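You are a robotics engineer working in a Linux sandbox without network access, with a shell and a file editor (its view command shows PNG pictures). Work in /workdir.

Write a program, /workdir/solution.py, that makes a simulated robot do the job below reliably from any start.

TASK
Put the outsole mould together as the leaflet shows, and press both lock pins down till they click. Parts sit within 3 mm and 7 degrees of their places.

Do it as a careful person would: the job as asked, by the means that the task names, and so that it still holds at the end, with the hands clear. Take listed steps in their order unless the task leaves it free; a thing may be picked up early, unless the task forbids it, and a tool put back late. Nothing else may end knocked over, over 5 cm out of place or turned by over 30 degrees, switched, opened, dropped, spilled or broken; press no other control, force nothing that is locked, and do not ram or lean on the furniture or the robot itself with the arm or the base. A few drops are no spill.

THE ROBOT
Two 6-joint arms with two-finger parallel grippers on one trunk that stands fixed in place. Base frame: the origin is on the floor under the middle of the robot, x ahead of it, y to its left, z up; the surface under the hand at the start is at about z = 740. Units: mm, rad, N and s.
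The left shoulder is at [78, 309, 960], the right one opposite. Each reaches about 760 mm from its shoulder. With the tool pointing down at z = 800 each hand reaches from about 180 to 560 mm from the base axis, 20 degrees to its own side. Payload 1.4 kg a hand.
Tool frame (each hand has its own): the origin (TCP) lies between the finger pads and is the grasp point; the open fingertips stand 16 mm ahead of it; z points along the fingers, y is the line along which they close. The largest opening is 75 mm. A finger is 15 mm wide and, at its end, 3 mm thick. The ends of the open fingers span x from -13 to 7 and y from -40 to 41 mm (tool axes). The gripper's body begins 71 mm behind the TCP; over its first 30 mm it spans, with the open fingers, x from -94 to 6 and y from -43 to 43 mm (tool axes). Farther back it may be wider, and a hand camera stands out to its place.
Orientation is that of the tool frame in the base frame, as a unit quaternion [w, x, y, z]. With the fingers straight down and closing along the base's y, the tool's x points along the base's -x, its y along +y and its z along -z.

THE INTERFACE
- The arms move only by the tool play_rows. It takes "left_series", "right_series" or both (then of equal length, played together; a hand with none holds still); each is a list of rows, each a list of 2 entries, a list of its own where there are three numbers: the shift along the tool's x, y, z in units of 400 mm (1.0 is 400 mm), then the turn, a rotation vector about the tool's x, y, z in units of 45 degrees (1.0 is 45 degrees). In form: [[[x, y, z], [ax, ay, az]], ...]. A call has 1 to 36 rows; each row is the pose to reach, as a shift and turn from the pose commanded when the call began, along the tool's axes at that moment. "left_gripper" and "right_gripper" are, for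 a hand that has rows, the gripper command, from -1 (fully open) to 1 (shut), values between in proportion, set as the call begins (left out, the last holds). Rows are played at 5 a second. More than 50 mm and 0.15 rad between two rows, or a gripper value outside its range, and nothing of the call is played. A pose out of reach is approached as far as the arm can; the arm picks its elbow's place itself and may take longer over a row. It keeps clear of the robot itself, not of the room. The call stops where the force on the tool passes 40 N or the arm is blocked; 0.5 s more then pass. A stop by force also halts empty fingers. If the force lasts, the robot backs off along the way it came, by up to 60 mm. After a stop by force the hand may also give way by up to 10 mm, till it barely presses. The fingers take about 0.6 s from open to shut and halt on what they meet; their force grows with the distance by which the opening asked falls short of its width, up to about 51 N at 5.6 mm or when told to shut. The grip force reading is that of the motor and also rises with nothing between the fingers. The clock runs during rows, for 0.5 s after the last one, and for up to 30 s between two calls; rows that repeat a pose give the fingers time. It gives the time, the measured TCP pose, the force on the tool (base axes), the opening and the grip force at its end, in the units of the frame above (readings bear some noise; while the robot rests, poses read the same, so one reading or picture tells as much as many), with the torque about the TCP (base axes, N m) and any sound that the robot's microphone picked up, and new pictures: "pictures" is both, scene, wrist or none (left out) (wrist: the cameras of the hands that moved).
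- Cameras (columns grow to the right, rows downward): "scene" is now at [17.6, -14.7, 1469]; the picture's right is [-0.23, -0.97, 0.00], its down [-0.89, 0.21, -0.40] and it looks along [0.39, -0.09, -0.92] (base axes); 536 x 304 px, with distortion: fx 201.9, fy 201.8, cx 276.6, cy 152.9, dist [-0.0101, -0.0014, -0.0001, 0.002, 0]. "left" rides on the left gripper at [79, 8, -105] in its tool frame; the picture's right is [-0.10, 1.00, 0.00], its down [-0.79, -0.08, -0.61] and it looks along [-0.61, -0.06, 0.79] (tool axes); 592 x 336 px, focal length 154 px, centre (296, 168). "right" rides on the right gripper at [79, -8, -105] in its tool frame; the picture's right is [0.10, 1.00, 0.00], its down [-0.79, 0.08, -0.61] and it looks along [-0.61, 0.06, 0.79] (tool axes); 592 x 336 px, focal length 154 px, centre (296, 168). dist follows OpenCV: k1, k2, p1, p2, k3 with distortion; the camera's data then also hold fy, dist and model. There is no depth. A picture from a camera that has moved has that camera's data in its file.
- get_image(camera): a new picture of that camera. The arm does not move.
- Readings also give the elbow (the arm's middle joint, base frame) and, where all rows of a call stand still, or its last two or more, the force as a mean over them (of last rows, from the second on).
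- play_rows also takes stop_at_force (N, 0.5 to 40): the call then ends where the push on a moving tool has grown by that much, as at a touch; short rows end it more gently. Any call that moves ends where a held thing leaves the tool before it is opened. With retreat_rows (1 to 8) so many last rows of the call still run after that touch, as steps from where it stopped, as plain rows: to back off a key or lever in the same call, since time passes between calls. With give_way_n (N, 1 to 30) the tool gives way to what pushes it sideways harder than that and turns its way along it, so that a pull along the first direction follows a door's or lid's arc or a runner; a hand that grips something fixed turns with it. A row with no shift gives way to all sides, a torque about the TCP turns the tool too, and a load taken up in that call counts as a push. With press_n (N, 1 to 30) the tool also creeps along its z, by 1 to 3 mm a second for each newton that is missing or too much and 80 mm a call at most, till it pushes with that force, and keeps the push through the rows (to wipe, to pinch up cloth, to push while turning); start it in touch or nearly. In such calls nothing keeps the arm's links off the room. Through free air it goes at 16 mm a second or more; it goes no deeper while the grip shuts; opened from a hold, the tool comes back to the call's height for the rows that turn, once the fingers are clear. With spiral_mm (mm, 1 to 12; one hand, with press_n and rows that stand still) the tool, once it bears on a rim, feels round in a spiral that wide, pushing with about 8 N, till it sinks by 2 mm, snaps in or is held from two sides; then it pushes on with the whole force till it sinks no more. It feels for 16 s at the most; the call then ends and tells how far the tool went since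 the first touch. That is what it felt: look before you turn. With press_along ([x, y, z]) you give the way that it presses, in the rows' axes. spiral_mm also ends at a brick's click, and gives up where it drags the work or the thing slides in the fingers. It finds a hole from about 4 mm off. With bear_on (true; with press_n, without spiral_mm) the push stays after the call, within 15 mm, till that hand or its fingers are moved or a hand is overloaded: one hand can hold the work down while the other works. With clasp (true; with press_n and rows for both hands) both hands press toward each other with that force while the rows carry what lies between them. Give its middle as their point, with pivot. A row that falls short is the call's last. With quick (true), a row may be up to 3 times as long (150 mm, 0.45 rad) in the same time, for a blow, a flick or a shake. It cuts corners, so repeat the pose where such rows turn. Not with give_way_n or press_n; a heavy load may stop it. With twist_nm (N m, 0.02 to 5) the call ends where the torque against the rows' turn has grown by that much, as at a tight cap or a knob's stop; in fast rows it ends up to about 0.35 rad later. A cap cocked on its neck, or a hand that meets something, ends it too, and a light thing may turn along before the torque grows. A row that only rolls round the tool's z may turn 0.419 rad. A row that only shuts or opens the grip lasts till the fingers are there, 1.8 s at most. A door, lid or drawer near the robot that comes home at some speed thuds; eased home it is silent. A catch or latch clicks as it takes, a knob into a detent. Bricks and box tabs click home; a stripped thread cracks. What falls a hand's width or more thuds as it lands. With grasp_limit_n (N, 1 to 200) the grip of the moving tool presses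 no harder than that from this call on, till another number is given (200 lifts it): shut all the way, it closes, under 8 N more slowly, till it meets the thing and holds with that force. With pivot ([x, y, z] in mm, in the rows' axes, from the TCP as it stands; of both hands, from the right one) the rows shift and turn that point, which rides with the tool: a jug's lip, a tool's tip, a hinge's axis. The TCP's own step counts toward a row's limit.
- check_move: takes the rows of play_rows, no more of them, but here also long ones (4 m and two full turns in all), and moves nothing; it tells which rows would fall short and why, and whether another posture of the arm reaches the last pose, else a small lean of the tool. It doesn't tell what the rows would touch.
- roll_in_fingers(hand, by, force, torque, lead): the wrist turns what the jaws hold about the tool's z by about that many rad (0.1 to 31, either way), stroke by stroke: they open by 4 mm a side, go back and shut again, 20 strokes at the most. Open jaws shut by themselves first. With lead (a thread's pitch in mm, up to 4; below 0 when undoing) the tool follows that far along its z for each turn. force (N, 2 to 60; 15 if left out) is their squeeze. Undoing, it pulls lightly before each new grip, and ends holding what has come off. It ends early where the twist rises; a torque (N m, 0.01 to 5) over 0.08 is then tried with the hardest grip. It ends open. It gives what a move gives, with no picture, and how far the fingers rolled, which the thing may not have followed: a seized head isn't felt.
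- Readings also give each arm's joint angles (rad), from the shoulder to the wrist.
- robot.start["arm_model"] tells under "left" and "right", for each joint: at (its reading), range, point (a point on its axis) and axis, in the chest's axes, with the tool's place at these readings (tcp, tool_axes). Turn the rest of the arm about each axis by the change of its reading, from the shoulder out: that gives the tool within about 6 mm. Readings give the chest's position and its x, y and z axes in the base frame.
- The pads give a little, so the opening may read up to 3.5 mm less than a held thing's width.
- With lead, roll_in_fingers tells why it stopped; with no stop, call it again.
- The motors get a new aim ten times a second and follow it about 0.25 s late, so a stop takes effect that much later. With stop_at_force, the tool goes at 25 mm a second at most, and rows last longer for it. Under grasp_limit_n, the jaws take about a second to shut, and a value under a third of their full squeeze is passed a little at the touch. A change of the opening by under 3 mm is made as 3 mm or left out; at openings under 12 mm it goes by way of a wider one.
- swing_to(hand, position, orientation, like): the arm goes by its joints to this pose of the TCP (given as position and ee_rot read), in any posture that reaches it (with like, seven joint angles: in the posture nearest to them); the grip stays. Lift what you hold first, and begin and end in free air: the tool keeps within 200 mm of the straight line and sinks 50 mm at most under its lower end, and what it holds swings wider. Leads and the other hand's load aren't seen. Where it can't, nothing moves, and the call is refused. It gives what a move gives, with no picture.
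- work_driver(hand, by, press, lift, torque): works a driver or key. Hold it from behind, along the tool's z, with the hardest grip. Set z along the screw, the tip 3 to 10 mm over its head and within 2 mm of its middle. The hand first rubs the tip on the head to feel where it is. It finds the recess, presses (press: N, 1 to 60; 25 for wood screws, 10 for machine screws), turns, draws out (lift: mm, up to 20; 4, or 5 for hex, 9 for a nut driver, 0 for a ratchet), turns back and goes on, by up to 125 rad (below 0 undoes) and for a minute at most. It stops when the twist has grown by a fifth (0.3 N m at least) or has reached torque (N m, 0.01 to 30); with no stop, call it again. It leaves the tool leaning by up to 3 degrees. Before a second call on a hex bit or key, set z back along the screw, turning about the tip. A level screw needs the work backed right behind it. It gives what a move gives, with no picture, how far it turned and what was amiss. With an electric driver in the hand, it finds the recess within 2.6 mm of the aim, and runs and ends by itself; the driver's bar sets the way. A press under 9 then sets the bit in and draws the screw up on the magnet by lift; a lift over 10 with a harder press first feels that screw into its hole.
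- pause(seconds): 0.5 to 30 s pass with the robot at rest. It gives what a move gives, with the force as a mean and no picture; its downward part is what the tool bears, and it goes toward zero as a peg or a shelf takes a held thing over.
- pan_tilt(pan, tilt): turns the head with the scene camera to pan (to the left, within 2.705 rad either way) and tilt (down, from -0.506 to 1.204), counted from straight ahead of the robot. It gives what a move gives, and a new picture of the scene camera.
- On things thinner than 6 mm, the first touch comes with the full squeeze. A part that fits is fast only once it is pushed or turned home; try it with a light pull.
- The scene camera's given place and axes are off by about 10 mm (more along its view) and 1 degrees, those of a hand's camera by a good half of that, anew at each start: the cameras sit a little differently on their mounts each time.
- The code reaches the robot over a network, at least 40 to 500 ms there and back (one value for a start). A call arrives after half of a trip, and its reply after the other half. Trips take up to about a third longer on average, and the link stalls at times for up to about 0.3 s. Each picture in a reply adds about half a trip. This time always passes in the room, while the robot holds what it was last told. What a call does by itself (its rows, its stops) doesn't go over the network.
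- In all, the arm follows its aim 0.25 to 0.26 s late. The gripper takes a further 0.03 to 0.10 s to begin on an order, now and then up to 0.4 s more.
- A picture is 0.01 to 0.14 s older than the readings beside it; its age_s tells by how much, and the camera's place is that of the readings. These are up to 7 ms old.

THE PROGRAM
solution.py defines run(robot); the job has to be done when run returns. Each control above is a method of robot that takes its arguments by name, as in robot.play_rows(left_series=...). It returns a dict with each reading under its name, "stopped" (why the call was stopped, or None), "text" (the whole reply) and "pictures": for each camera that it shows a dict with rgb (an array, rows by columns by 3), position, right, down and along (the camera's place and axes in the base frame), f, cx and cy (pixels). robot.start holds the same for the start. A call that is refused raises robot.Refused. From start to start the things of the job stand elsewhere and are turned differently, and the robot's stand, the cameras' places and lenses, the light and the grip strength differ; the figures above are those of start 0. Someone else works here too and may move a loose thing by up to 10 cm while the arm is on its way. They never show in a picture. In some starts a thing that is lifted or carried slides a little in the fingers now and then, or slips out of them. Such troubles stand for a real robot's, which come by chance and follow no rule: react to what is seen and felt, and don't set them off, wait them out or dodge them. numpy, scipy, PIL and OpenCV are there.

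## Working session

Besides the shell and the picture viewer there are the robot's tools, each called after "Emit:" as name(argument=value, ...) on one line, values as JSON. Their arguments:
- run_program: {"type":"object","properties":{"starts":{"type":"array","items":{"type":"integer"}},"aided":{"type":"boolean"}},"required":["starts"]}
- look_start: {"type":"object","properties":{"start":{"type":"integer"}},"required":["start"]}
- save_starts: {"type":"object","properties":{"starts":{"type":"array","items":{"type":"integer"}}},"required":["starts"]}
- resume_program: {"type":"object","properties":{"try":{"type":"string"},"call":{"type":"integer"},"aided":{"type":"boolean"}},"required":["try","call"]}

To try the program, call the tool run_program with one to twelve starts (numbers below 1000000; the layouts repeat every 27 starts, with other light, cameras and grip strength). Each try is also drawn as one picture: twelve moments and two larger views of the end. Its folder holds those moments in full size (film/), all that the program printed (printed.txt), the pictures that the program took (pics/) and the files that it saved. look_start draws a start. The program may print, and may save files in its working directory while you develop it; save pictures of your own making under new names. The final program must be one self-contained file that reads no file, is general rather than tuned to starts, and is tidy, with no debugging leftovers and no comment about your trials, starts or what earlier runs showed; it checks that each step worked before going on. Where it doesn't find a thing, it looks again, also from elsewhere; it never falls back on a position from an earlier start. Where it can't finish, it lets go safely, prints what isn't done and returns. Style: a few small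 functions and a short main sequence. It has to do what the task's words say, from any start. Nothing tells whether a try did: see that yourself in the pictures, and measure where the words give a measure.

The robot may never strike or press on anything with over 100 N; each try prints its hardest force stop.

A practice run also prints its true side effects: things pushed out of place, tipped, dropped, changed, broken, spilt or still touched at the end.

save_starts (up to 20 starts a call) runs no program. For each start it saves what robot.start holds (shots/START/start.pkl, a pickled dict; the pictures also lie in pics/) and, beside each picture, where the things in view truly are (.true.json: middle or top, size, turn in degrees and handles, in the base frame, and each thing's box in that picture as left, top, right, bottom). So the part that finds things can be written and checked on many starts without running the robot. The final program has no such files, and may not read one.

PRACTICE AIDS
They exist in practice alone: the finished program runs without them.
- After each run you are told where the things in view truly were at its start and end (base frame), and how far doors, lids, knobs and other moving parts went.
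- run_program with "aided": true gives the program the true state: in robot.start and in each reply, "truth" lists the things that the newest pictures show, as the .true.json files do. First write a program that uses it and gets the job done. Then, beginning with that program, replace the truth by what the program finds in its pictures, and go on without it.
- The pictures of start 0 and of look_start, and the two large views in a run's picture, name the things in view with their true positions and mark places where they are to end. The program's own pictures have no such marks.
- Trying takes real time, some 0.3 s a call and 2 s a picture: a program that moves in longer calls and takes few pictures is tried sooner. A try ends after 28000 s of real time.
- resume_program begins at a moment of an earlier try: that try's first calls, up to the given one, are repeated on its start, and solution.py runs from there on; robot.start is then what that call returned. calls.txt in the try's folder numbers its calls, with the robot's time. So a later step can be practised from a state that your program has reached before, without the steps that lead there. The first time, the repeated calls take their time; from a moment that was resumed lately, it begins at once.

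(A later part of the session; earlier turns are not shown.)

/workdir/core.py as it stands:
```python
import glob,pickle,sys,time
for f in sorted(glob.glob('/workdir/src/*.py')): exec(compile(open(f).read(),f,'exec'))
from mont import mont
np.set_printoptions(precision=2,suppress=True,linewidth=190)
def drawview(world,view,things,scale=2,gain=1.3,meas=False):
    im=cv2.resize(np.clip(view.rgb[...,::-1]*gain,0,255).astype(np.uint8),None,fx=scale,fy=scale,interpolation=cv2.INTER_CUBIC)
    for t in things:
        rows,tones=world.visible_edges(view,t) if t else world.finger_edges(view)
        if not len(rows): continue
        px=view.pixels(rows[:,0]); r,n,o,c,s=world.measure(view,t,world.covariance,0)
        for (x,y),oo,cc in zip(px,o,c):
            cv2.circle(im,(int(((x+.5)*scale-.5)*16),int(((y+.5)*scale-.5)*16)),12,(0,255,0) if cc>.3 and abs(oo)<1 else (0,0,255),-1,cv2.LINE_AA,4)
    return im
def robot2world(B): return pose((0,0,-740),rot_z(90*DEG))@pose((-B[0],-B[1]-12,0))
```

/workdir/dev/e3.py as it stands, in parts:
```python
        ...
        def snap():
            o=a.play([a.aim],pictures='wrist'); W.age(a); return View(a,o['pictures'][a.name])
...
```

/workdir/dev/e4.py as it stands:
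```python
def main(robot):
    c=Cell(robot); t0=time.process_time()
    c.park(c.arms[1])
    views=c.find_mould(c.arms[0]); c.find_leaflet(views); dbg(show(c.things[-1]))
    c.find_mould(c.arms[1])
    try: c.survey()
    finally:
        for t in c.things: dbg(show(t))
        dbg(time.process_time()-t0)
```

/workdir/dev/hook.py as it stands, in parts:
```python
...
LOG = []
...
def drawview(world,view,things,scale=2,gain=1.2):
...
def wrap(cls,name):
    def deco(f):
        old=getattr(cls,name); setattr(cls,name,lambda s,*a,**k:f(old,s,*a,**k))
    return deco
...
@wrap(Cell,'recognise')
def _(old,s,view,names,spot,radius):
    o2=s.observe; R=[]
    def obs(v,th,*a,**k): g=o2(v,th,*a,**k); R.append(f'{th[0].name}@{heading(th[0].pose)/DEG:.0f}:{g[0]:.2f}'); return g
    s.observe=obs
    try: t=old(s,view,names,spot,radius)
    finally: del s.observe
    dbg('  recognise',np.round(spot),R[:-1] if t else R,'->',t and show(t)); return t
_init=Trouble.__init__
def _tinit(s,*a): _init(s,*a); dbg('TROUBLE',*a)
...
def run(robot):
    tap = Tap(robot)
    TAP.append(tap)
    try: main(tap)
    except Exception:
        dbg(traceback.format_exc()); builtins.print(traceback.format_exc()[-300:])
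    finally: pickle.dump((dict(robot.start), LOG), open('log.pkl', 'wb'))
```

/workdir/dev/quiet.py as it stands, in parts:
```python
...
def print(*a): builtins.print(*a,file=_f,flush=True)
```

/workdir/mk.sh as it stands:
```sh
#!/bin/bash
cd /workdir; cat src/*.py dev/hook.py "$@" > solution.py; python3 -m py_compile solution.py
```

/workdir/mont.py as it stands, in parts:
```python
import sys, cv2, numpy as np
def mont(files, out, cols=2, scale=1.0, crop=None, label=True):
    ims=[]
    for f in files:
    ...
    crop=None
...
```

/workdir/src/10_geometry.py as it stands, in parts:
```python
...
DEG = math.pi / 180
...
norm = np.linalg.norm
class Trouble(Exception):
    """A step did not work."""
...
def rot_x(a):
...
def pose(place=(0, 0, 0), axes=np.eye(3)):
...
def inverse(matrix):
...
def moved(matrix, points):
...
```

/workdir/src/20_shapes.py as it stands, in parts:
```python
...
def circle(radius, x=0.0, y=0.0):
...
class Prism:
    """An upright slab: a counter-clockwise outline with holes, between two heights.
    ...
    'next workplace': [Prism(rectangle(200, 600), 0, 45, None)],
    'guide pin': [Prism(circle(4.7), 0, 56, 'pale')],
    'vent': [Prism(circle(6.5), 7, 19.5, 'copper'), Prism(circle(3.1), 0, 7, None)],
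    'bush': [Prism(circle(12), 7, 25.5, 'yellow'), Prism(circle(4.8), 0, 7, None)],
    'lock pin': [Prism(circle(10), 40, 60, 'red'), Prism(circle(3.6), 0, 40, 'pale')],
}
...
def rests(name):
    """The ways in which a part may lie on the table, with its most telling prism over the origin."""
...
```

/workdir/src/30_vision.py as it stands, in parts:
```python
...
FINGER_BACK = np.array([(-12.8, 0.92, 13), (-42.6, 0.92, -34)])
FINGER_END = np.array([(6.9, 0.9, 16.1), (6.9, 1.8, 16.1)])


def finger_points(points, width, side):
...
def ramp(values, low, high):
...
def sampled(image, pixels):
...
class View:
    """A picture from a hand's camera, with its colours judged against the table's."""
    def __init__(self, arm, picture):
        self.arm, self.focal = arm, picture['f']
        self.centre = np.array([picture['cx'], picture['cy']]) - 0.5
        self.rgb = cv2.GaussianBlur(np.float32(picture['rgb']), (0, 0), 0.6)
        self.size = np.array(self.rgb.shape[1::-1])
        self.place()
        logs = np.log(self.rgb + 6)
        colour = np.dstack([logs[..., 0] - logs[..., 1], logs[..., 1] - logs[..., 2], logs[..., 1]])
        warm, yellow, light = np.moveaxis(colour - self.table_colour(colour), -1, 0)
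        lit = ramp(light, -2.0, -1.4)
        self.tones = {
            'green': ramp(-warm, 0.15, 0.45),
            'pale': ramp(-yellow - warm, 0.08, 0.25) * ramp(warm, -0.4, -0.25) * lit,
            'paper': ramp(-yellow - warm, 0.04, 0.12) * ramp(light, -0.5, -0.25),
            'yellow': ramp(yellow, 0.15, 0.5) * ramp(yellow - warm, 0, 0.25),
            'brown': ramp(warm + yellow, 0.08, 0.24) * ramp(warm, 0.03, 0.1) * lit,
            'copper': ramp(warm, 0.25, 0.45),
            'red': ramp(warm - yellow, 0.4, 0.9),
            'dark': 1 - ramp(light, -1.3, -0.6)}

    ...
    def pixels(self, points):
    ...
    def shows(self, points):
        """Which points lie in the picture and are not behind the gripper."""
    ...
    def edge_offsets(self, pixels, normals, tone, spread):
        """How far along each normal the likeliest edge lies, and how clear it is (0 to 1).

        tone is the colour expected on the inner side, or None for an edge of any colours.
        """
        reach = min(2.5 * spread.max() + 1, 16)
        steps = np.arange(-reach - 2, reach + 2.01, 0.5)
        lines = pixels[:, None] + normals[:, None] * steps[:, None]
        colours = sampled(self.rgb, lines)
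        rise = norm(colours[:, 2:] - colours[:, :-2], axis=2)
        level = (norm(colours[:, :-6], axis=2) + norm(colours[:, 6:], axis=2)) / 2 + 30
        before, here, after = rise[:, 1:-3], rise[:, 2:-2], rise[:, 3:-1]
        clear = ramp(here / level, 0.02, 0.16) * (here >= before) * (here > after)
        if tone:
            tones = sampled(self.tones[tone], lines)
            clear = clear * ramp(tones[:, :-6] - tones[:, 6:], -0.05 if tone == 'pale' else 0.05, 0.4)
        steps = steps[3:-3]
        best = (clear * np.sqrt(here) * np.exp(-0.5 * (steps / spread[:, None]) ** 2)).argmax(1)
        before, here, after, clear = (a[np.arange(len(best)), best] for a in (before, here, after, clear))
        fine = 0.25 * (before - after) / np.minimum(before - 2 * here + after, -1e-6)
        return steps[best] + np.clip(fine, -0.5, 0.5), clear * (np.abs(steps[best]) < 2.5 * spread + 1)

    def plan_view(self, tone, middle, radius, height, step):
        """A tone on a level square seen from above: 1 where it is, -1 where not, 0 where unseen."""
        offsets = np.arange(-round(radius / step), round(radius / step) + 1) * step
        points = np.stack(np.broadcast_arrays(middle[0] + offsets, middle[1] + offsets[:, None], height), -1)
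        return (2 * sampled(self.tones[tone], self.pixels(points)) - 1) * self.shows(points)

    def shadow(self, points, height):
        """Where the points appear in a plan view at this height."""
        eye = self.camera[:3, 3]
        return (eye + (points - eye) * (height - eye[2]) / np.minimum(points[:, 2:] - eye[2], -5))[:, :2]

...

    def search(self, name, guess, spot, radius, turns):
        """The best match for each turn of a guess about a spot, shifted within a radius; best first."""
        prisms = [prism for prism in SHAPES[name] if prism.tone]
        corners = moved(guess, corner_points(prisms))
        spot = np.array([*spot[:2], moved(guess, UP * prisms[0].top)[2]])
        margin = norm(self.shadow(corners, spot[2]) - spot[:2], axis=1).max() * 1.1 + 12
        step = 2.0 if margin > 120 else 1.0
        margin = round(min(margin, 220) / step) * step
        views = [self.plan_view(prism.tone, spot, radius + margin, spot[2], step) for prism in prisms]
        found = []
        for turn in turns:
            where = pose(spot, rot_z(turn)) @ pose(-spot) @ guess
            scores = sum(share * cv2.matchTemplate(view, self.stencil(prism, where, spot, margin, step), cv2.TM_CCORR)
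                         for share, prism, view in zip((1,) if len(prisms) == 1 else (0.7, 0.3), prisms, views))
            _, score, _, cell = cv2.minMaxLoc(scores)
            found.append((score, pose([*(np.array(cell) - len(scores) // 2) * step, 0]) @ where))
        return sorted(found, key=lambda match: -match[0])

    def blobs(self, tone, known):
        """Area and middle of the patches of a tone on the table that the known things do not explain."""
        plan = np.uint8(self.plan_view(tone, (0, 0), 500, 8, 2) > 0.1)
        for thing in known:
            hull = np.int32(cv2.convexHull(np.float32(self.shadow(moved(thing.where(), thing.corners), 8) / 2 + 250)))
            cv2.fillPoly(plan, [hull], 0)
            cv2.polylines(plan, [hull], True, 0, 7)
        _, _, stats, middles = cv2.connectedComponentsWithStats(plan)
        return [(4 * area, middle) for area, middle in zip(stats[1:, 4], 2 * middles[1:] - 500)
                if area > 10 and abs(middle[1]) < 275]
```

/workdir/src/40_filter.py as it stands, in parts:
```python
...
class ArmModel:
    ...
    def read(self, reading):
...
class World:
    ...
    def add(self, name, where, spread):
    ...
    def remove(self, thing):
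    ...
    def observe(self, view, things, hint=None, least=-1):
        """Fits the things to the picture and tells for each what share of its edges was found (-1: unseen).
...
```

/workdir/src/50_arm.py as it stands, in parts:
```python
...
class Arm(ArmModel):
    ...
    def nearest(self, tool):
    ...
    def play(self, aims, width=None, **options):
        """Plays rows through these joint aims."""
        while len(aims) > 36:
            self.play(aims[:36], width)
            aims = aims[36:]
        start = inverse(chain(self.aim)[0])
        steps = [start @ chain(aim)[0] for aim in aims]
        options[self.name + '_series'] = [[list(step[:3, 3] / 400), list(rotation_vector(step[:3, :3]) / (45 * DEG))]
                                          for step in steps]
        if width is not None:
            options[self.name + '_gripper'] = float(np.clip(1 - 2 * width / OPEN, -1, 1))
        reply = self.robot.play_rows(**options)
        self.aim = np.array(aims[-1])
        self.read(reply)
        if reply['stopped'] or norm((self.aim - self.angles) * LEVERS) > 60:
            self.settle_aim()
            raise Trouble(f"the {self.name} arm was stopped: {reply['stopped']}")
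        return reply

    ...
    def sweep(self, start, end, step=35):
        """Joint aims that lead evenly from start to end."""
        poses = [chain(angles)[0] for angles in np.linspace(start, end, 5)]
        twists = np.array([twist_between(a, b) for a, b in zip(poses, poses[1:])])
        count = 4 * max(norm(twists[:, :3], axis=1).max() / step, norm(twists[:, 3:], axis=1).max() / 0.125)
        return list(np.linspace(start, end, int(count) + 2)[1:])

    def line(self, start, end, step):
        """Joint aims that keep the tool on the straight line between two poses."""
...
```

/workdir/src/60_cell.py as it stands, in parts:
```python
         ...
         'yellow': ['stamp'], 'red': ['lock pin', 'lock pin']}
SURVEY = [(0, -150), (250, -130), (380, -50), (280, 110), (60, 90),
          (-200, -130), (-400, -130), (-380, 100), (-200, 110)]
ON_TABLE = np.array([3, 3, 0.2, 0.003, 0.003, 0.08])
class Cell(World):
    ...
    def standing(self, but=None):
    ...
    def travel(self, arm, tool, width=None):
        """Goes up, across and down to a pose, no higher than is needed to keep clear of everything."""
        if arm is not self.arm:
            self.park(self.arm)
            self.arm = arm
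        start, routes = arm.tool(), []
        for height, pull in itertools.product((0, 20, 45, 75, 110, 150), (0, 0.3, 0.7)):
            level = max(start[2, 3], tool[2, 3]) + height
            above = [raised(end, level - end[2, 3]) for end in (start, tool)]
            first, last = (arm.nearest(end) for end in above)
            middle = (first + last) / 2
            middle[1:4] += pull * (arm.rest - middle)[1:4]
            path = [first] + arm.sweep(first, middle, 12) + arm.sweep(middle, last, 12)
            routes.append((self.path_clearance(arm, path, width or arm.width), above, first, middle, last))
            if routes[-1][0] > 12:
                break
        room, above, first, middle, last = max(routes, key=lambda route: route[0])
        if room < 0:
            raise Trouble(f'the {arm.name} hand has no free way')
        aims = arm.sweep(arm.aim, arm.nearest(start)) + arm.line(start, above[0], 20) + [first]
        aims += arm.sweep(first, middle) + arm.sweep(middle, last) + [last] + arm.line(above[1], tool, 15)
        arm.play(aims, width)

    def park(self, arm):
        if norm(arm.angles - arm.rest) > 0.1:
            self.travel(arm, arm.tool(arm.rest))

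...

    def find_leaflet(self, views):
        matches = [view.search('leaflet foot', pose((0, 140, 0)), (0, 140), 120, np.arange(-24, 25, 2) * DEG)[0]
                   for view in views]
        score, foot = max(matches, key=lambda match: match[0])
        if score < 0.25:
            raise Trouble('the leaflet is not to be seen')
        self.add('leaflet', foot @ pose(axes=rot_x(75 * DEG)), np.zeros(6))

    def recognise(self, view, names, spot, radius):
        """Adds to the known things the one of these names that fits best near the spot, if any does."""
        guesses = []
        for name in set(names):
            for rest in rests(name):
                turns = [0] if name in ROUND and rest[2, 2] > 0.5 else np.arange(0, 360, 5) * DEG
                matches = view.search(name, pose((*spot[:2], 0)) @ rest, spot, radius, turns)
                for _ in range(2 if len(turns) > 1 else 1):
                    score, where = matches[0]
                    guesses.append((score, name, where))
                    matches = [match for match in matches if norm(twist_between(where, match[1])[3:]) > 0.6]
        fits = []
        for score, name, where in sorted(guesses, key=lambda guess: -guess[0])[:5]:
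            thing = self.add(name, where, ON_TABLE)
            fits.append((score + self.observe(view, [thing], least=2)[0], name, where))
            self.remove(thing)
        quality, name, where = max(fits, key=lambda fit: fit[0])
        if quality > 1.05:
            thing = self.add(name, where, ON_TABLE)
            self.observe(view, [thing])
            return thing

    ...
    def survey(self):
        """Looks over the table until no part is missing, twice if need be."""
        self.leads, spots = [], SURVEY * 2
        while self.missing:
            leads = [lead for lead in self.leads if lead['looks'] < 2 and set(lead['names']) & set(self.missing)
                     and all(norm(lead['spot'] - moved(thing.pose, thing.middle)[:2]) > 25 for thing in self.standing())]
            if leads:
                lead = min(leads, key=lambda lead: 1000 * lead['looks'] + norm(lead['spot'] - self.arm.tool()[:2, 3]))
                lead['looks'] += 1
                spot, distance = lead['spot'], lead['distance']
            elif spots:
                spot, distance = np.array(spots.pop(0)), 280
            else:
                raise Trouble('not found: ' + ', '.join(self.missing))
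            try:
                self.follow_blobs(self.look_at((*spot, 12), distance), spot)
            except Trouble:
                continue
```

View /workdir/v/a.png

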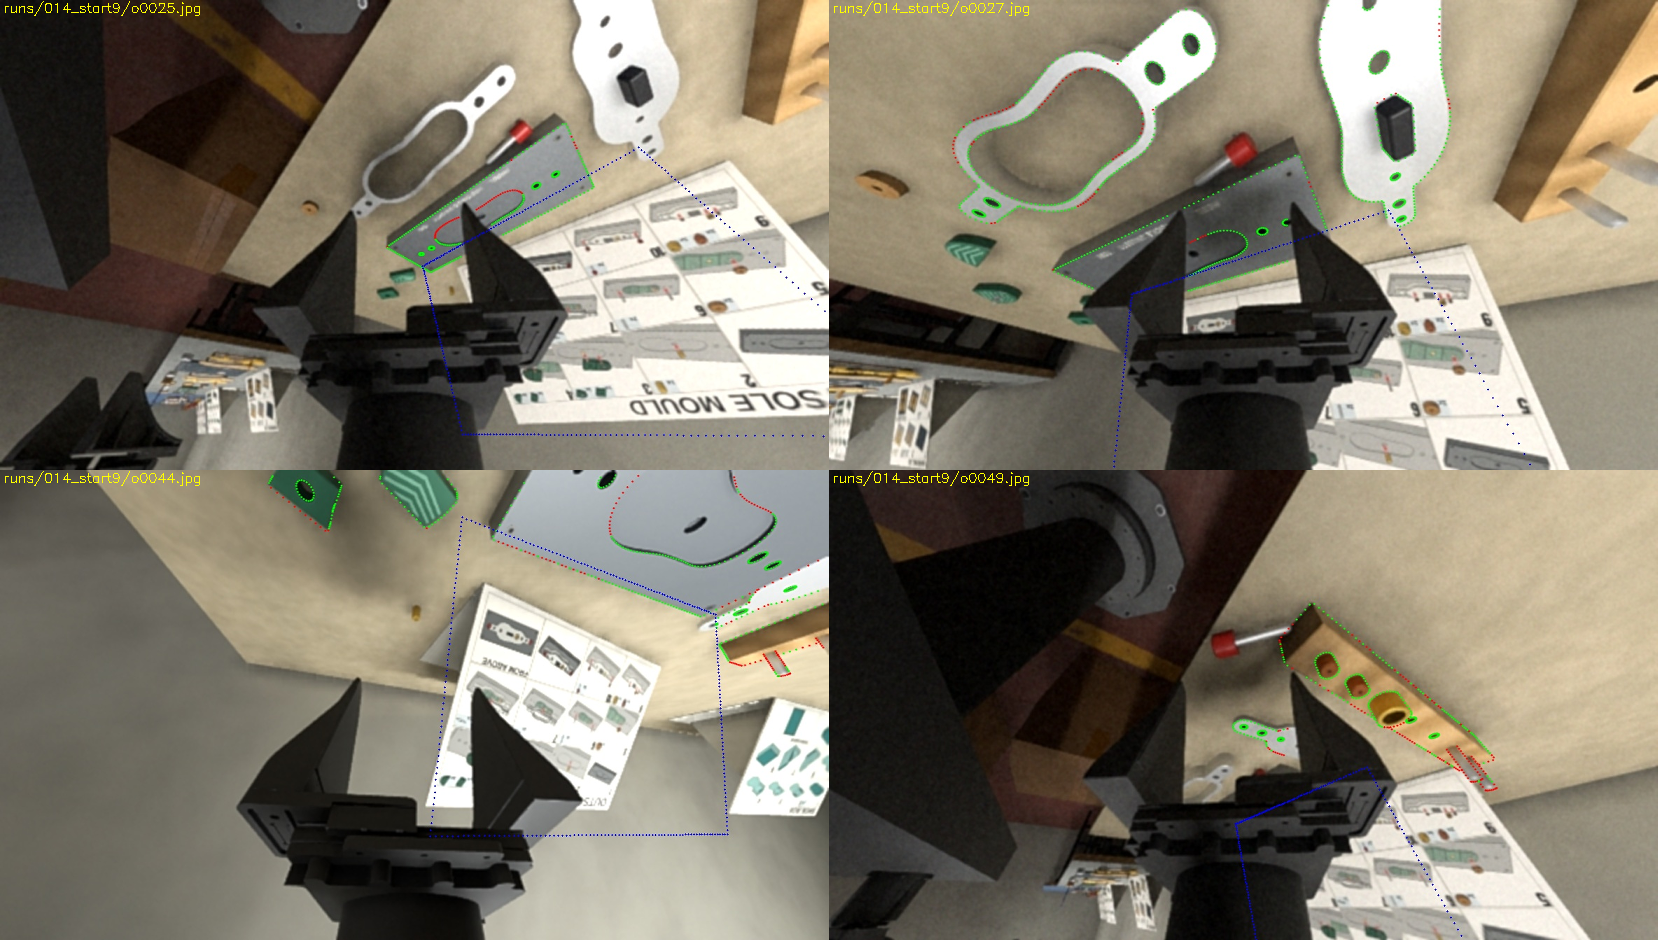

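```bash
cd /workdir && df -h . | tail -1 && python3 - <<'E'
p='dev/hook.py'; s=open(p).read()
s=s.replace("_init=Trouble.__init__","""SNAP={}
@wrap(Cell,'picture')
def _(old,s,arm):
    v=old(s,arm)
    SNAP[len(LOG)]=dict(arm=arm.name,cov=np.float32(s.covariance),things=[(t.name,t.pose.copy(),t.holder and t.holder.name) for t in s.things],
        arms={a.name:dict(errors={k:e.copy() for k,e in a.errors.items()},angles=a.angles,direction=a.direction,width=a.width,table_hue=a.table_hue,table_light=getattr(a,'table_light',None)) for a in s.arms})
    return v
_init=Trouble.__init__""")
s=s.replace("open('log.pkl', 'wb'))","open('log.pkl', 'wb')); pickle.dump(SNAP,open('snap.pkl','wb'))")
open(p,'w').write(s)
E
cat > sn.py <<'E'
from core import *
import core,functools
class Fake:
    Refused=Exception
    def __init__(s,st): s.start=st
@functools.lru_cache(2)
def files(run): return pickle.load(open(f'/workdir/runs/{run}/log.pkl','rb')),pickle.load(open(f'/workdir/runs/{run}/snap.pkl','rb'))
def load(run,n):
    (st,L),S=files(run); S=S[n]; c=[x for x in (globals().get('Fitter'),globals().get('Cell')) if x][0](Fake(st)); A={a.name:a for a in c.arms}
    for t in list(c.things): c.remove(t)
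    for name,where,h in S['things']:
        t=c.add(name,where.copy(),np.zeros(6)); t.holder=A.get(h)
        if h: A[h].load=t
    c.base=c.things[0]; c.covariance=np.float64(S['cov'])
    for h,d in S['arms'].items():
        A[h].__dict__.update({k:({kk:vv.copy() for kk,vv in v.items()} if k=='errors' else v) for k,v in d.items()}); A[h].aim=A[h].angles
    a=A[S['arm']]; c.arm=a
    return c,a,View(a,L[n-1][2]['pictures'][a.name])
def ortho(v,M,z,w,h,res):
    u,t=np.meshgrid((np.arange(int(w*res))+.5)/res-w/2,-((np.arange(int(h*res))+.5)/res-h/2))
    P=moved(M,np.stack([u,t,np.full_like(u,z)],-1)); return np.clip(sampled(v.rgb,v.pixels(P))[...,::-1]*150/np.exp(v.arm.table_light),0,255).astype(np.uint8)
def crop(c,v,point,things,half=45,scale=6):
    im=drawview(c,v,things,scale); x,y=np.int32(v.pixels(np.array(point,float))*scale); im=np.pad(im,((half*scale,)*2,(half*scale,)*2,(0,0)))
    return im[y:y+2*half*scale,x:x+2*half*scale]
E
python3 - <<'E'
import sys; sys.path.insert(0,'/workdir')
from mont import *
R='/workdir/runs/014_start9/pics/'
import glob; print(sorted(x[-13:] for x in glob.glob(R+'*left.png')))
E
```

```text
/dev/vda        252G  2.3G   79G   3% /
['/000_left.png', '/020_left.png', '/023_left.png', '/026_left.png', '/028_left.png', '/031_left.png', '/034_left.png', '/037_left.png', '/040_left.png', '/042_left.png', '/045_left.png', '/047_left.png', '/064_left.png', '/066_left.png', '/079_left.png', '/082_left.png', '/084_left.png', '/087_left.png']
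```

```bash
cd /workdir && python3 - <<'E'
import pickle,cv2,numpy as np
from mont import mont
st,L=pickle.load(open('runs/014_start9/log.pkl','rb'))
def g(n,x,y,h=50): 
    im=L[n-1][2]['pictures']['left']['rgb'][...,::-1]; im=np.pad(im,((h,h),(h,h),(0,0))); return cv2.resize(im[y:y+2*h,x:x+2*h],None,fx=5,fy=5,interpolation=cv2.INTER_CUBIC)
mont([g(27,285,115),g(49,300,122),g(27,560,130)],'v/a.png',3)
E
```

```text
(no output)
```

View /workdir/v/a.png

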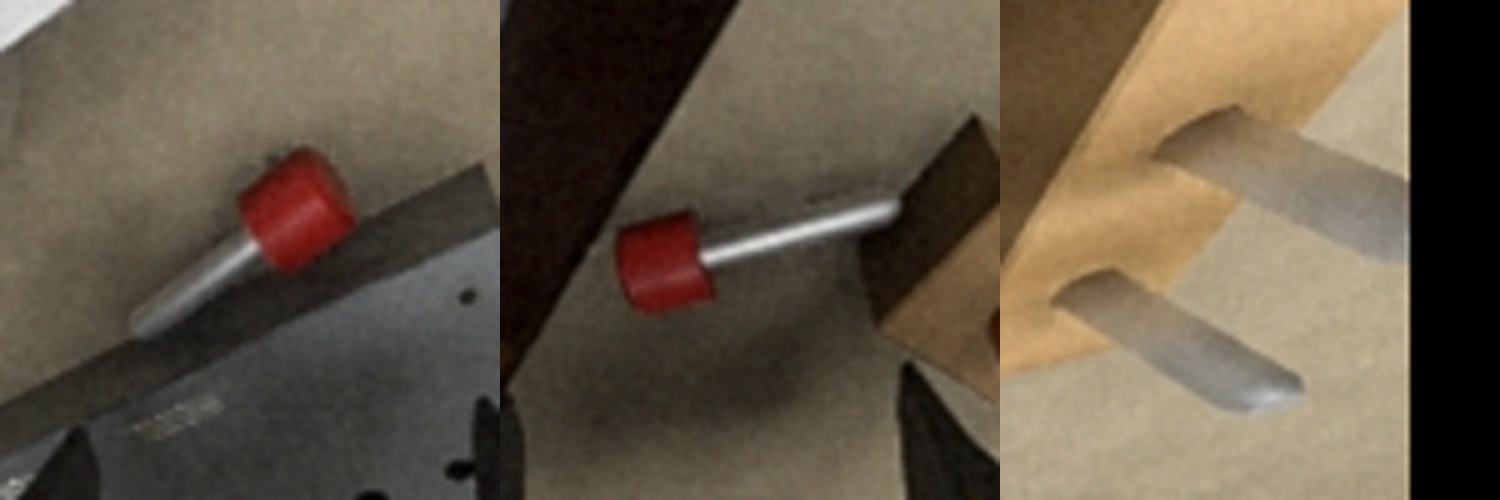

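```bash
cd /workdir && python3 - <<'E'
def sub(p,*pairs):
    s=open(p).read()
    for a,b in zip(pairs[::2],pairs[1::2]):
        assert a in s,(p,a); s=s.replace(a,b)
    open(p,'w').write(s)
open('ed.py','w').write('''def sub(p,*pairs):
    p='/workdir/'+p; s=open(p).read()
    for a,b in zip(pairs[::2],pairs[1::2]):
        assert a in s,(p,a); s=s.replace(a,b)
    open(p,'w').write(s)
def between(p,a,b,new):
    p='/workdir/'+p; s=open(p).read(); i=s.index(a); j=s.index(b,i) if b else len(s); open(p,'w').write(s[:i]+new+s[j:])
''')
from ed import *
sub('src/20_shapes.py',"[Prism(circle(4.7), 0, 56, 'pale')]","[Prism(circle(4.9), 0, 55, 'steel')]",
    "[Prism(circle(10), 40, 60, 'red'), Prism(circle(3.6), 0, 40, 'pale')]","[Prism(circle(10), 45, 60, 'red'), Prism(circle(3.4), 0.5, 45, 'steel')]")
sub('src/30_vision.py',"""            'yellow': ramp(""","""            'steel': ramp(-yellow - warm, 0, 0.2) * ramp(warm, -0.4, -0.25),
            'yellow': ramp(""",
 "ramp(warm, 0.03, 0.1) * lit,","ramp(warm, 0.03, 0.1) * ramp(yellow - warm, -0.6, -0.3) * lit,",
 "clear = ramp(here / level, 0.02, 0.16)","clear = ramp(here / level, 0.02, 0.08 if tone == 'steel' else 0.16)",
 "-0.05 if tone == 'pale' else 0.05, 0.4)","-0.05 if tone in GREYS else 0.05, 0.3)",
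 "FINGER_END = np.array([(6.9, 0.9, 16.1), (6.9, 1.8, 16.1)])\n","FINGER_END = np.array([(6.9, 0.9, 16.1), (6.9, 1.8, 16.1)])\nGREYS = ('pale', 'paper', 'steel')\n")
between('src/30_vision.py',"    def plan_view","    def shadow",'''    def plan_view(self, tone, middle, radius, height, step, known):
        """A tone on a level square seen from above: 1 where it is, -1 where not, 0 where unseen or known."""
        marks = 2 * self.tones[tone] - 1
        for thing in known:
            corners = moved(thing.where(), thing.corners)
            corners = corners[moved(inverse(self.camera), corners)[:, 2] > 15]
            if len(corners) and (tone in GREYS or thing.prisms[0].tone not in GREYS):
                hull = cv2.convexHull(np.int32(np.round(self.pixels(corners))))
                cv2.fillPoly(marks, [hull], 0)
                cv2.polylines(marks, [hull], True, 0, 4)
        offsets = np.arange(-round(radius / step), round(radius / step) + 1) * step
        points = np.stack(np.broadcast_arrays(middle[0] + offsets, middle[1] + offsets[:, None], height), -1)
        return sampled(marks, self.pixels(points)) * self.shows(points)

''')
sub('src/30_vision.py',"def search(self, name, guess, spot, radius, turns):","def search(self, name, guess, spot, radius, turns, known=()):","radius + margin, spot[2], step) for","radius + margin, spot[2], step, known) for")
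between('src/30_vision.py',"        plan = np.uint8(self.plan_view(tone, (0, 0)","        _, _, stats","        plan = np.uint8(self.plan_view(tone, (0, 0), 500, 8, 2, known) > 0.1)\n")
sub('src/50_arm.py','''        while len(aims) > 36:
''','''        aims = [aim for start, end in zip([self.aim, *aims], aims) for aim in self.sweep(start, end)]
        while len(aims) > 36:
''',"""(aims[:36], width)
""","""(aims[:36], width)
""","""        count = 4 * max(norm(twists[:, :3], axis=1).max() / step, norm(twists[:, 3:], axis=1).max() / 0.125)
""","""        count = 4 * max(norm(twists[:, :3], axis=1).max() / step, norm(twists[:, 3:], axis=1).max() / 0.12)
""")
between('src/60_cell.py',"        aims = arm.sweep(arm.aim, arm.nearest(start))","    def park",'''        arm.play([arm.nearest(start), *arm.line(start, above[0], 20), first, middle, last, last,
                  *arm.line(above[1], tool, 15)], width)

''')
between('src/60_cell.py',"    def find_leaflet","    def recognise",'''    def find_leaflet(self, views):
        turns = np.arange(-24, 25, 2) * DEG
        matches = [view.search('leaflet foot', pose((0, 160, 0)), (0, 160), 130, turns, [self.base])[0] for view in views]
        score, foot = max(matches, key=lambda match: match[0])
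        if score < 0.25:
            raise Trouble('the leaflet is not to be seen')
        self.add('leaflet', foot @ pose(axes=rot_x(75 * DEG)), np.zeros(6))

''')
sub('src/60_cell.py',"def recognise(self, view, names, spot, radius):","def recognise(self, view, names, spot, radius, fallen=False):",
"for rest in rests(name):","for rest in rests(name)[:1 + fallen]:","spot, radius, turns)\n                for _","spot, radius, turns, self.standing())\n                for _",
"""            fits.append((score + self.observe(view, [thing], least=2)[0], name, where))
""","""            fits.append((min(score, 0.7) + self.observe(view, [thing], least=2)[0], name, where))
""",
"""SURVEY = [(0, -150), (250, -130), (380, -50), (280, 110), (60, 90),
          (-200, -130), (-400, -130), (-380, 100), (-200, 110)]""","""SURVEY = [(-300, -80), (-400, -170), (-380, 100), (-200, 110), (-100, -170),
          (220, -140), (380, -50), (280, 110), (60, 90)]""",
"""set(lead['names']) & set(self.missing)
""","""set(lead['names']) & set(self.missing)
                     and (lead['distance'] > 200 or 'rack' not in self.missing)
""")
sub('dev/hook.py',"def _(old,s,view,names,spot,radius):","def _(old,s,view,names,spot,radius,*x):","t=old(s,view,names,spot,radius)","t=old(s,view,names,spot,radius,*x)")
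E
./mk.sh dev/e4.py
```

```text
(no output)
```

Emit:
run_program(starts=[0,9,13], aided=true)

```text
start 0: the program ran to its end; ended at 477 s after 175 calls; force stops 0; side effects: none; picture: runs/015_start0/film.png
truly, at the start (base frame, mm): heel tread plate middle [619.0, -313.0, 752.0], turned -77.0 degrees; arch tread plate middle [495.0, -296.0, 747.0], turned 5.0 degrees; ball tread plate middle [365.0, -392.0, 747.0], turned -114.0 degrees; toe tread plate middle [539.0, -408.0, 747.0], turned -25.0 degrees; heel filler middle [350.0, -244.0, 745.0], turned -94.0 degrees; mould frame middle [404.0, -57.0, 751.0], turned -77.0 degrees; mould lid middle [491.0, 147.0, 755.0], turned 2.0 degrees; guide pin middle [617.0, 235.0, 782.0], turned -90.0 degrees; air vent middle [403.0, 235.0, 776.0], turned -90.0 degrees; guide pin middle [577.0, 235.0, 782.0], turned -90.0 degrees; air vent middle [369.0, 235.0, 776.0], turned -90.0 degrees; pouring bush middle [443.0, 235.0, 779.0], turned -90.0 degrees; lock pin middle [763.0, 113.0, 750.0], turned -56.0 degrees; lock pin middle [678.0, 110.0, 750.0], turned -117.0 degrees; yellow sandal middle [427.0, 495.0, 760.0], turned -5.0 degrees; shoe box right lid wing middle [381.0, 673.0, 741.0], turned to 0.0 degrees (shut 90.0, open 0.0)
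truly, at the end (base frame, mm): heel tread plate middle [619.0, -313.0, 752.0], turned -77.0 degrees; arch tread plate middle [495.0, -296.0, 747.0], turned 5.0 degrees; ball tread plate middle [365.0, -392.0, 747.0], turned -114.0 degrees; toe tread plate middle [539.0, -408.0, 747.0], turned -25.0 degrees; size stamp middle [637.0, -228.0, 750.0], turned 179.0 degrees; heel filler middle [350.0, -244.0, 745.0], turned -94.0 degrees; mould frame middle [404.0, -57.0, 751.0], turned -77.0 degrees; mould lid middle [491.0, 147.0, 755.0], turned 2.0 degrees; pouring bush middle [443.0, 235.0, 779.0], turned -90.0 degrees; lock pin middle [763.0, 113.0, 750.0], turned -56.0 degrees; lock pin middle [678.0, 110.0, 750.0], turned -117.0 degrees; mould leaflet middle [813.0, -170.0, 873.0], turned -74.0 degrees
truly, parts that move: shoe box right lid wing turns from 90 (shut) to 0 (open) degrees: 0 at the start, 0 to 0 on the way, 0 at the end; shoe box lid flap turns from 90 (shut) to 0 (open) degrees: 0 at the start, 0 to 0 on the way, 0 at the end; shoe box lid turns from 90 (shut) to 0 (open) degrees: 0 at the start, 0 to 0 on the way, 0 at the end; shoe box right back ear turns from 90 (shut) to 0 (open) degrees: 0 at the start, 0 to 0 on the way, 0 at the end; shoe box left lid wing turns from 90 (shut) to 0 (open) degrees: 0 at the start, 0 to 0 on the way, 0 at the end

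start 9: the program ran to its end; ended at 125 s after 43 calls; force stops 0; side effects: none; picture: runs/015_start9/film.png
truly, at the start (base frame, mm): heel tread plate middle [499.0, -316.0, 752.0], turned -119.0 degrees; arch tread plate middle [626.0, -303.0, 747.0], turned -26.0 degrees; ball tread plate middle [598.0, -213.0, 747.0], turned 155.0 degrees; toe tread plate middle [426.0, -215.0, 747.0], turned -171.0 degrees; heel filler middle [353.0, -169.0, 745.0], turned -159.0 degrees; mould frame middle [407.0, 10.0, 751.0], turned -90.0 degrees; mould lid middle [503.0, 221.0, 755.0], turned 5.0 degrees; guide pin middle [617.0, 335.0, 782.0], turned -90.0 degrees; air vent middle [403.0, 335.0, 776.0], turned -90.0 degrees; guide pin middle [577.0, 335.0, 782.0], turned -90.0 degrees; air vent middle [369.0, 335.0, 776.0], turned -90.0 degrees; pouring bush middle [443.0, 335.0, 779.0], turned -90.0 degrees; lock pin middle [477.0, 102.0, 750.0], turned 8.0 degrees; lock pin middle [324.0, 310.0, 750.0], turned 140.0 degrees; yellow sandal middle [427.0, 595.0, 760.0], turned -5.0 degrees; shoe box lid flap middle [502.0, 680.0, 741.0], turned to 0.0 degrees (shut 90.0, open 0.0)
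truly, at the end (base frame, mm): heel tread plate middle [499.0, -316.0, 752.0], turned -119.0 degrees; arch tread plate middle [626.0, -303.0, 747.0], turned -26.0 degrees; ball tread plate middle [598.0, -213.0, 747.0], turned 155.0 degrees; toe tread plate middle [426.0, -215.0, 747.0], turned -171.0 degrees; size stamp middle [731.0, -176.0, 750.0], turned 34.0 degrees; heel filler middle [353.0, -169.0, 745.0], turned -159.0 degrees; mould frame middle [407.0, 10.0, 751.0], turned -90.0 degrees; mould lid middle [503.0, 221.0, 755.0], turned 5.0 degrees; air vent middle [403.0, 335.0, 776.0], turned -90.0 degrees; air vent middle [369.0, 335.0, 776.0], turned -90.0 degrees; pouring bush middle [443.0, 335.0, 779.0], turned -90.0 degrees; lock pin middle [477.0, 102.0, 750.0], turned 8.0 degrees; lock pin middle [324.0, 310.0, 750.0], turned 140.0 degrees; yellow sandal middle [427.0, 595.0, 760.0], turned -5.0 degrees; shoe box lid flap middle [502.0, 680.0, 741.0], turned to 0.0 degrees (shut 90.0, open 0.0)
truly, parts that move: shoe box lid flap turns from 90 (shut) to 0 (open) degrees: 0 at the start, 0 to 0 on the way, 0 at the end; shoe box right lid wing turns from 90 (shut) to 0 (open) degrees: 0 at the start, 0 to 0 on the way, 0 at the end; shoe box left lid wing turns from 90 (shut) to 0 (open) degrees: 0 at the start, 0 to 0 on the way, 0 at the end

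start 13: the program ran to its end; ended at 114 s after 40 calls; force stops 0; side effects: none; picture: runs/015_start13/film.png
truly, at the start (base frame, mm): heel tread plate middle [601.0, -267.0, 752.0], turned -9.0 degrees; arch tread plate middle [470.0, -153.0, 747.0], turned 35.0 degrees; ball tread plate middle [393.0, -174.0, 747.0], turned 27.0 degrees; toe tread plate middle [587.0, -328.0, 747.0], turned -85.0 degrees; size stamp middle [420.0, -373.0, 750.0], turned -57.0 degrees; heel filler middle [533.0, -230.0, 745.0], turned -147.0 degrees; mould frame middle [304.0, 60.0, 751.0], turned -108.0 degrees; mould lid middle [436.0, 504.0, 755.0], turned 169.0 degrees; guide pin middle [517.0, 385.0, 782.0], turned -90.0 degrees; air vent middle [303.0, 385.0, 776.0], turned -90.0 degrees; guide pin middle [477.0, 385.0, 782.0], turned -90.0 degrees; air vent middle [269.0, 385.0, 776.0], turned -90.0 degrees; pouring bush middle [343.0, 385.0, 779.0], turned -90.0 degrees; lock pin middle [246.0, 510.0, 750.0], turned -167.0 degrees; lock pin middle [607.0, 340.0, 750.0], turned 18.0 degrees
truly, at the end (base frame, mm): heel tread plate middle [601.0, -267.0, 752.0], turned -9.0 degrees; arch tread plate middle [470.0, -153.0, 747.0], turned 35.0 degrees; ball tread plate middle [393.0, -174.0, 747.0], turned 27.0 degrees; toe tread plate middle [587.0, -328.0, 747.0], turned -85.0 degrees; size stamp middle [420.0, -373.0, 750.0], turned -57.0 degrees; heel filler middle [533.0, -230.0, 745.0], turned -147.0 degrees; mould frame middle [304.0, 60.0, 751.0], turned -108.0 degrees; mould lid middle [436.0, 504.0, 755.0], turned 169.0 degrees; pouring bush middle [343.0, 385.0, 779.0], turned -90.0 degrees; lock pin middle [246.0, 510.0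, 750.0], turned -167.0 degrees; lock pin middle [607.0, 340.0, 750.0], turned 18.0 degrees; yellow sandal middle [327.0, 645.0, 760.0], turned -5.0 degrees; buckle pack middle [477.0, 645.0, 751.0], turned -82.0 degrees; shoe box lid flap middle [402.0, 730.0, 741.0], turned to 0.0 degrees (shut 90.0, open 0.0)
truly, parts that move: shoe box lid flap turns from 90 (shut) to 0 (open) degrees: 0 at the start, 0 to 0 on the way, 0 at the end
```

```bash
cd /workdir && for s in 9 13; do tail -19 runs/015_start$s/out.txt | grep -v 'vent\|guide\|base\|next' | cut -c1-120; done; grep -v look runs/015_start0/out.txt | cut -c1-190 | head -50
```

```text
[43] leaflet [-60. 146.   0.] yaw -8.0 up [ -7.7 -54.8] 
[43] lid [-213.   -44.    -0.2] yaw 94.8 up [0.  0.1] true err [-3.7  3.  -0.2] yaw 95 tilt 0
[43] rack [-326.4  -50.     0.1] yaw 90.0 up [0.  0.1] 
[43] bush [-326.1 -103.2   27.1] yaw 90.0 up [0. 0.] true err [-3.1  3.8  0.8] yaw 0 tilt 0
[43] frame [  -0.3 -140.7    0. ] yaw -0.0 up [-0. -0.] true err [-2.3  2.1  0. ] yaw 0 tilt 0
[43] lock pin [-59.9 -66.5  10.1] yaw -163.8 up [-56.7  -8.1] true err [0.2 2.2 0. ] yaw 98 tilt 90
[43] toe [ 228.1 -121.3    0. ] yaw -80.9 up [ 0. -0.] true err [0.3 2.6 0. ] yaw -81 tilt 0
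[43] filler [ 179.4 -195.2   -0. ] yaw 0.1 up [ 0. -0.] true err [-1.6  1.8 -0. ] yaw -69 tilt 0
[43] heel [326.7 -48.4   0. ] yaw -28.6 up [0. 0.] true err [-1.2  2.7  0. ] yaw -29 tilt 0
[43] ball [223.   51.9   0. ] yaw -113.8 up [-0.   0.1] true err [-2.2  4.   0. ] yaw 245 tilt 0
[43] arch [315.7  80.    0. ] yaw 64.3 up [-0.  0.] true err [-0.6  4.6  0. ] yaw 64 tilt 0
[43] stamp [182.9 189.1   0. ] yaw 0.5 up [-0. -0.] true err [-5.1  8.1  0.5] yaw 124 tilt 0
[43] lock pin [-325.  -201.2   10.1] yaw -43.1 up [ 42.5 -38.4] true err [-4.6  4.6  0.1] yaw 230 tilt 90
[43] 11.084607637
[40] leaflet [ 26. 152.   0.] yaw -14.0 up [-13.4 -53.7] 
[40] lid [-446.   -11.3    0. ] yaw -101.3 up [ 0.  -0.1] true err [-4.2  2.7  0. ] yaw 259 tilt 0
[40] rack [-326.6  -49.7   -0. ] yaw 90.1 up [0. 0.] 
[40] bush [-326.5 -104.2   27. ] yaw 90.2 up [-0. -0.] true err [-3.5  2.8  0.7] yaw 0 tilt 0
[40] lock pin [-249.8  170.4   10. ] yaw 171.9 up [-54.8 -16.8] true err [-0.7  4.5  0. ] yaw 108 tilt 90
[40] lock pin [-420.8 -198.7   10.1] yaw 175.3 up [-56.4  -9.9] true err [-2.6  0.1  0.1] yaw -77 tilt 90
[40] arch [214.3  23.9   0. ] yaw 124.2 up [-0.1  0. ] true err [-1.8  3.1  0. ] yaw 125 tilt 0
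[40] filler [290.8  87.3  -0.1] yaw -0.3 up [-0.  0.] true err [-1.2  4.3 -0.1] yaw -57 tilt 0
[40] ball [234.1 -54.   -0. ] yaw 116.8 up [-0.1 -0.1] true err [-1.7  3.1 -0. ] yaw 117 tilt 0
[40] frame [   0.1 -143.6   -0. ] yaw -18.1 up [-0. -0.] true err [-2.   2.2 -0. ] yaw -18 tilt 0
[40] heel [329. 156.   0.] yaw 78.3 up [0. 0.] true err [-0.2  5.1  0. ] yaw 81 tilt 0
[40] toe [389.9 143.5  -0. ] yaw 5.3 up [0. 0.] true err [-0.1  5.6 -0. ] yaw 5 tilt 0
[40] stamp [435.  -27.5  -0. ] yaw -0.0 up [-0. -0.] true err [0.  2.5 0.5] yaw 33 tilt 0
[40] 10.599175301999999
[12] leaflet [ 74. 172.   0.] yaw 16.0 up [ 15.3 -53.2] 
[25]   recognise [-239.  -55.] ['lid@90:0.98', 'lid@-90:0.53', 'frame@90:0.42', 'frame@-90:0.35'] -> lid [-239.1  -56.    -0. ] yaw 91.8 up [0. 0.] true err [-3.8  3.  -0. ] yaw 92 tilt 0
[25]   recognise [-326.    5.] ['rack@90:0.75', 'rack@-90:0.61'] -> rack [-326.6  -49.9    0. ] yaw 90.2 up [-0.  0.] 
[29]   recognise [ -31. -140.] ['frame@15:0.99', 'frame@-165:0.58'] -> frame [ -33.5 -143.     0. ] yaw 13.4 up [-0. -0.] true err [-2.4  2.7  0. ] yaw 13 tilt 0
[34]   recognise [ 154. -198.] ['filler@-0:0.76'] -> filler [ 155.3 -197.6   -0. ] yaw -0.2 up [0. 0.] true err [-0.7  2.4 -0. ] yaw -4 tilt 0
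[36]   recognise [321. -11.] ['toe@70:0.90', 'toe@35:0.51', 'arch@-85:0.40', 'arch@-155:0.38', 'heel@110:0.31'] -> toe [319.2  -7.3   0. ] yaw 63.6 up [ 0. -0.] true err [-0.1  3.3  0. ] yaw
[36]   recognise [206. -49.] ['arch@95:0.51', 'ball@95:0.19', 'arch@-85:0.30', 'ball@-85:0.21', 'heel@-85:0.33'] -> arch [207.  -50.9   0. ] yaw 94.2 up [-0.  0.] true err [-2.3  4.   0. ] y
[38]   recognise [228.  73.] ['heel@10:0.98', 'heel@-85:0.45', 'ball@15:0.31', 'ball@-165:0.22'] -> heel [224.8  72.9   0. ] yaw 13.9 up [0. 0.] true err [-0.1  4.1  0. ] yaw 13 tilt 0
[38]   recognise [135.  97.] ['stamp@-0:0.85'] -> stamp [138.6  91.2  -0. ] yaw -0.4 up [ 0. -0.] true err [-1.4  4.2  0.5] yaw 269 tilt 0
[40]   recognise [ 305. -181.] ['ball@-25:0.85', 'ball@155:0.40'] -> ball [ 303.5 -182.6   -0. ] yaw -24.4 up [-0.  0.] true err [-0.6  2.2 -0. ] yaw -24 tilt 0
[43]   recognise [-189.  156.] ['lock pin@-29:0.82', 'lock pin@52:0.26'] -> lock pin [-215.4  103.1   10.1] yaw -116.0 up [25.9 51.1] true err [-3.7  2.1 -0. ] yaw -27 tilt 90
[175]   recognise [-221.  231.] ['lock pin@-147:0.74', 'lock pin@-82:0.24'] -> lock pin [-192.9  172.    10. ] yaw -58.1 up [-29.9  48.9] true err [ -7.7 -15.2  -0. ] yaw 34 tilt 90
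[175] base [0. 0. 0.] yaw -0.0 up [-0. -0.] 
[175] next workplace [-645.    0.    0.] yaw 0.0 up [0. 0.] 
[175] leaflet [ 74. 172.   0.] yaw 16.0 up [ 15.3 -53.2] 
[175] lid [-238.6  -56.1   -0. ] yaw 92.1 up [0.2 0.1] true err [-3.3  2.9 -0. ] yaw 92 tilt 0
[175] rack [-326.7  -49.1    0.1] yaw 90.2 up [0.1 0.1] 
[175] vent [-326.5 -178.8   27. ] yaw 90.2 up [0. 0.] true err [-3.5  2.3  0.8] yaw 0 tilt 0
[175] vent [-326.5 -144.5   27. ] yaw 90.2 up [0. 0.] true err [-3.5  2.6  0.7] yaw 0 tilt 0
[175] bush [-326.4 -104.1   27. ] yaw 90.2 up [0.1 0.1] true err [-3.4  3.   0.8] yaw 0 tilt 0
[175] guide pin [-327.1   30.2   14.2] yaw 90.2 up [ 0.  -0.2] true err [-4.1  3.1 -0.3] yaw 0 tilt 0
[175] guide pin [-327.2   70.5   14.6] yaw 90.2 up [-0.1 -0.1] true err [-4.2  3.5  0.1] yaw 0 tilt 0
[175] frame [ -33.3 -143.7    0.1] yaw 13.3 up [0. 0.] true err [-2.2  2.1  0.1] yaw 13 tilt 0
[175] filler [ 154.2 -198.3   -0. ] yaw 0.0 up [-0. -0.] true err [-1.8  1.7 -0. ] yaw -4 tilt 0
[175] toe [318.2  -7.9   0. ] yaw 65.0 up [-0.2  0.1] true err [-1.1  2.7  0. ] yaw 65 tilt 0
[175] arch [207.2 -51.3  -0.1] yaw 94.7 up [-0.4  0.3] true err [-2.2  3.7 -0.1] yaw 95 tilt 0
[175] heel [224.3  71.9   0.5] yaw 13.4 up [-0.3 -0. ] true err [-0.8  3.1  0.5] yaw 13 tilt 0
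[175] stamp [138.1  90.9   0. ] yaw -0.1 up [ 0.  -0.1] true err [-1.9  3.9  0.5] yaw 269 tilt 0
[175] ball [ 303.5 -182.6   -0. ] yaw -24.2 up [-0.  0.] true err [-0.7  2.2 -0. ] yaw -24 tilt 0
[175] lock pin [-215.9  103.6   10. ] yaw -115.6 up [26.3 50.9] true err [-4.1  2.4 -0. ] yaw -27 tilt 90
[175] lock pin [-192.9  172.    10. ] yaw -58.1 up [-29.9  48.9] true err [ -7.7 -15.2  -0. ] yaw 34 tilt 90
[175] 48.228730897
```

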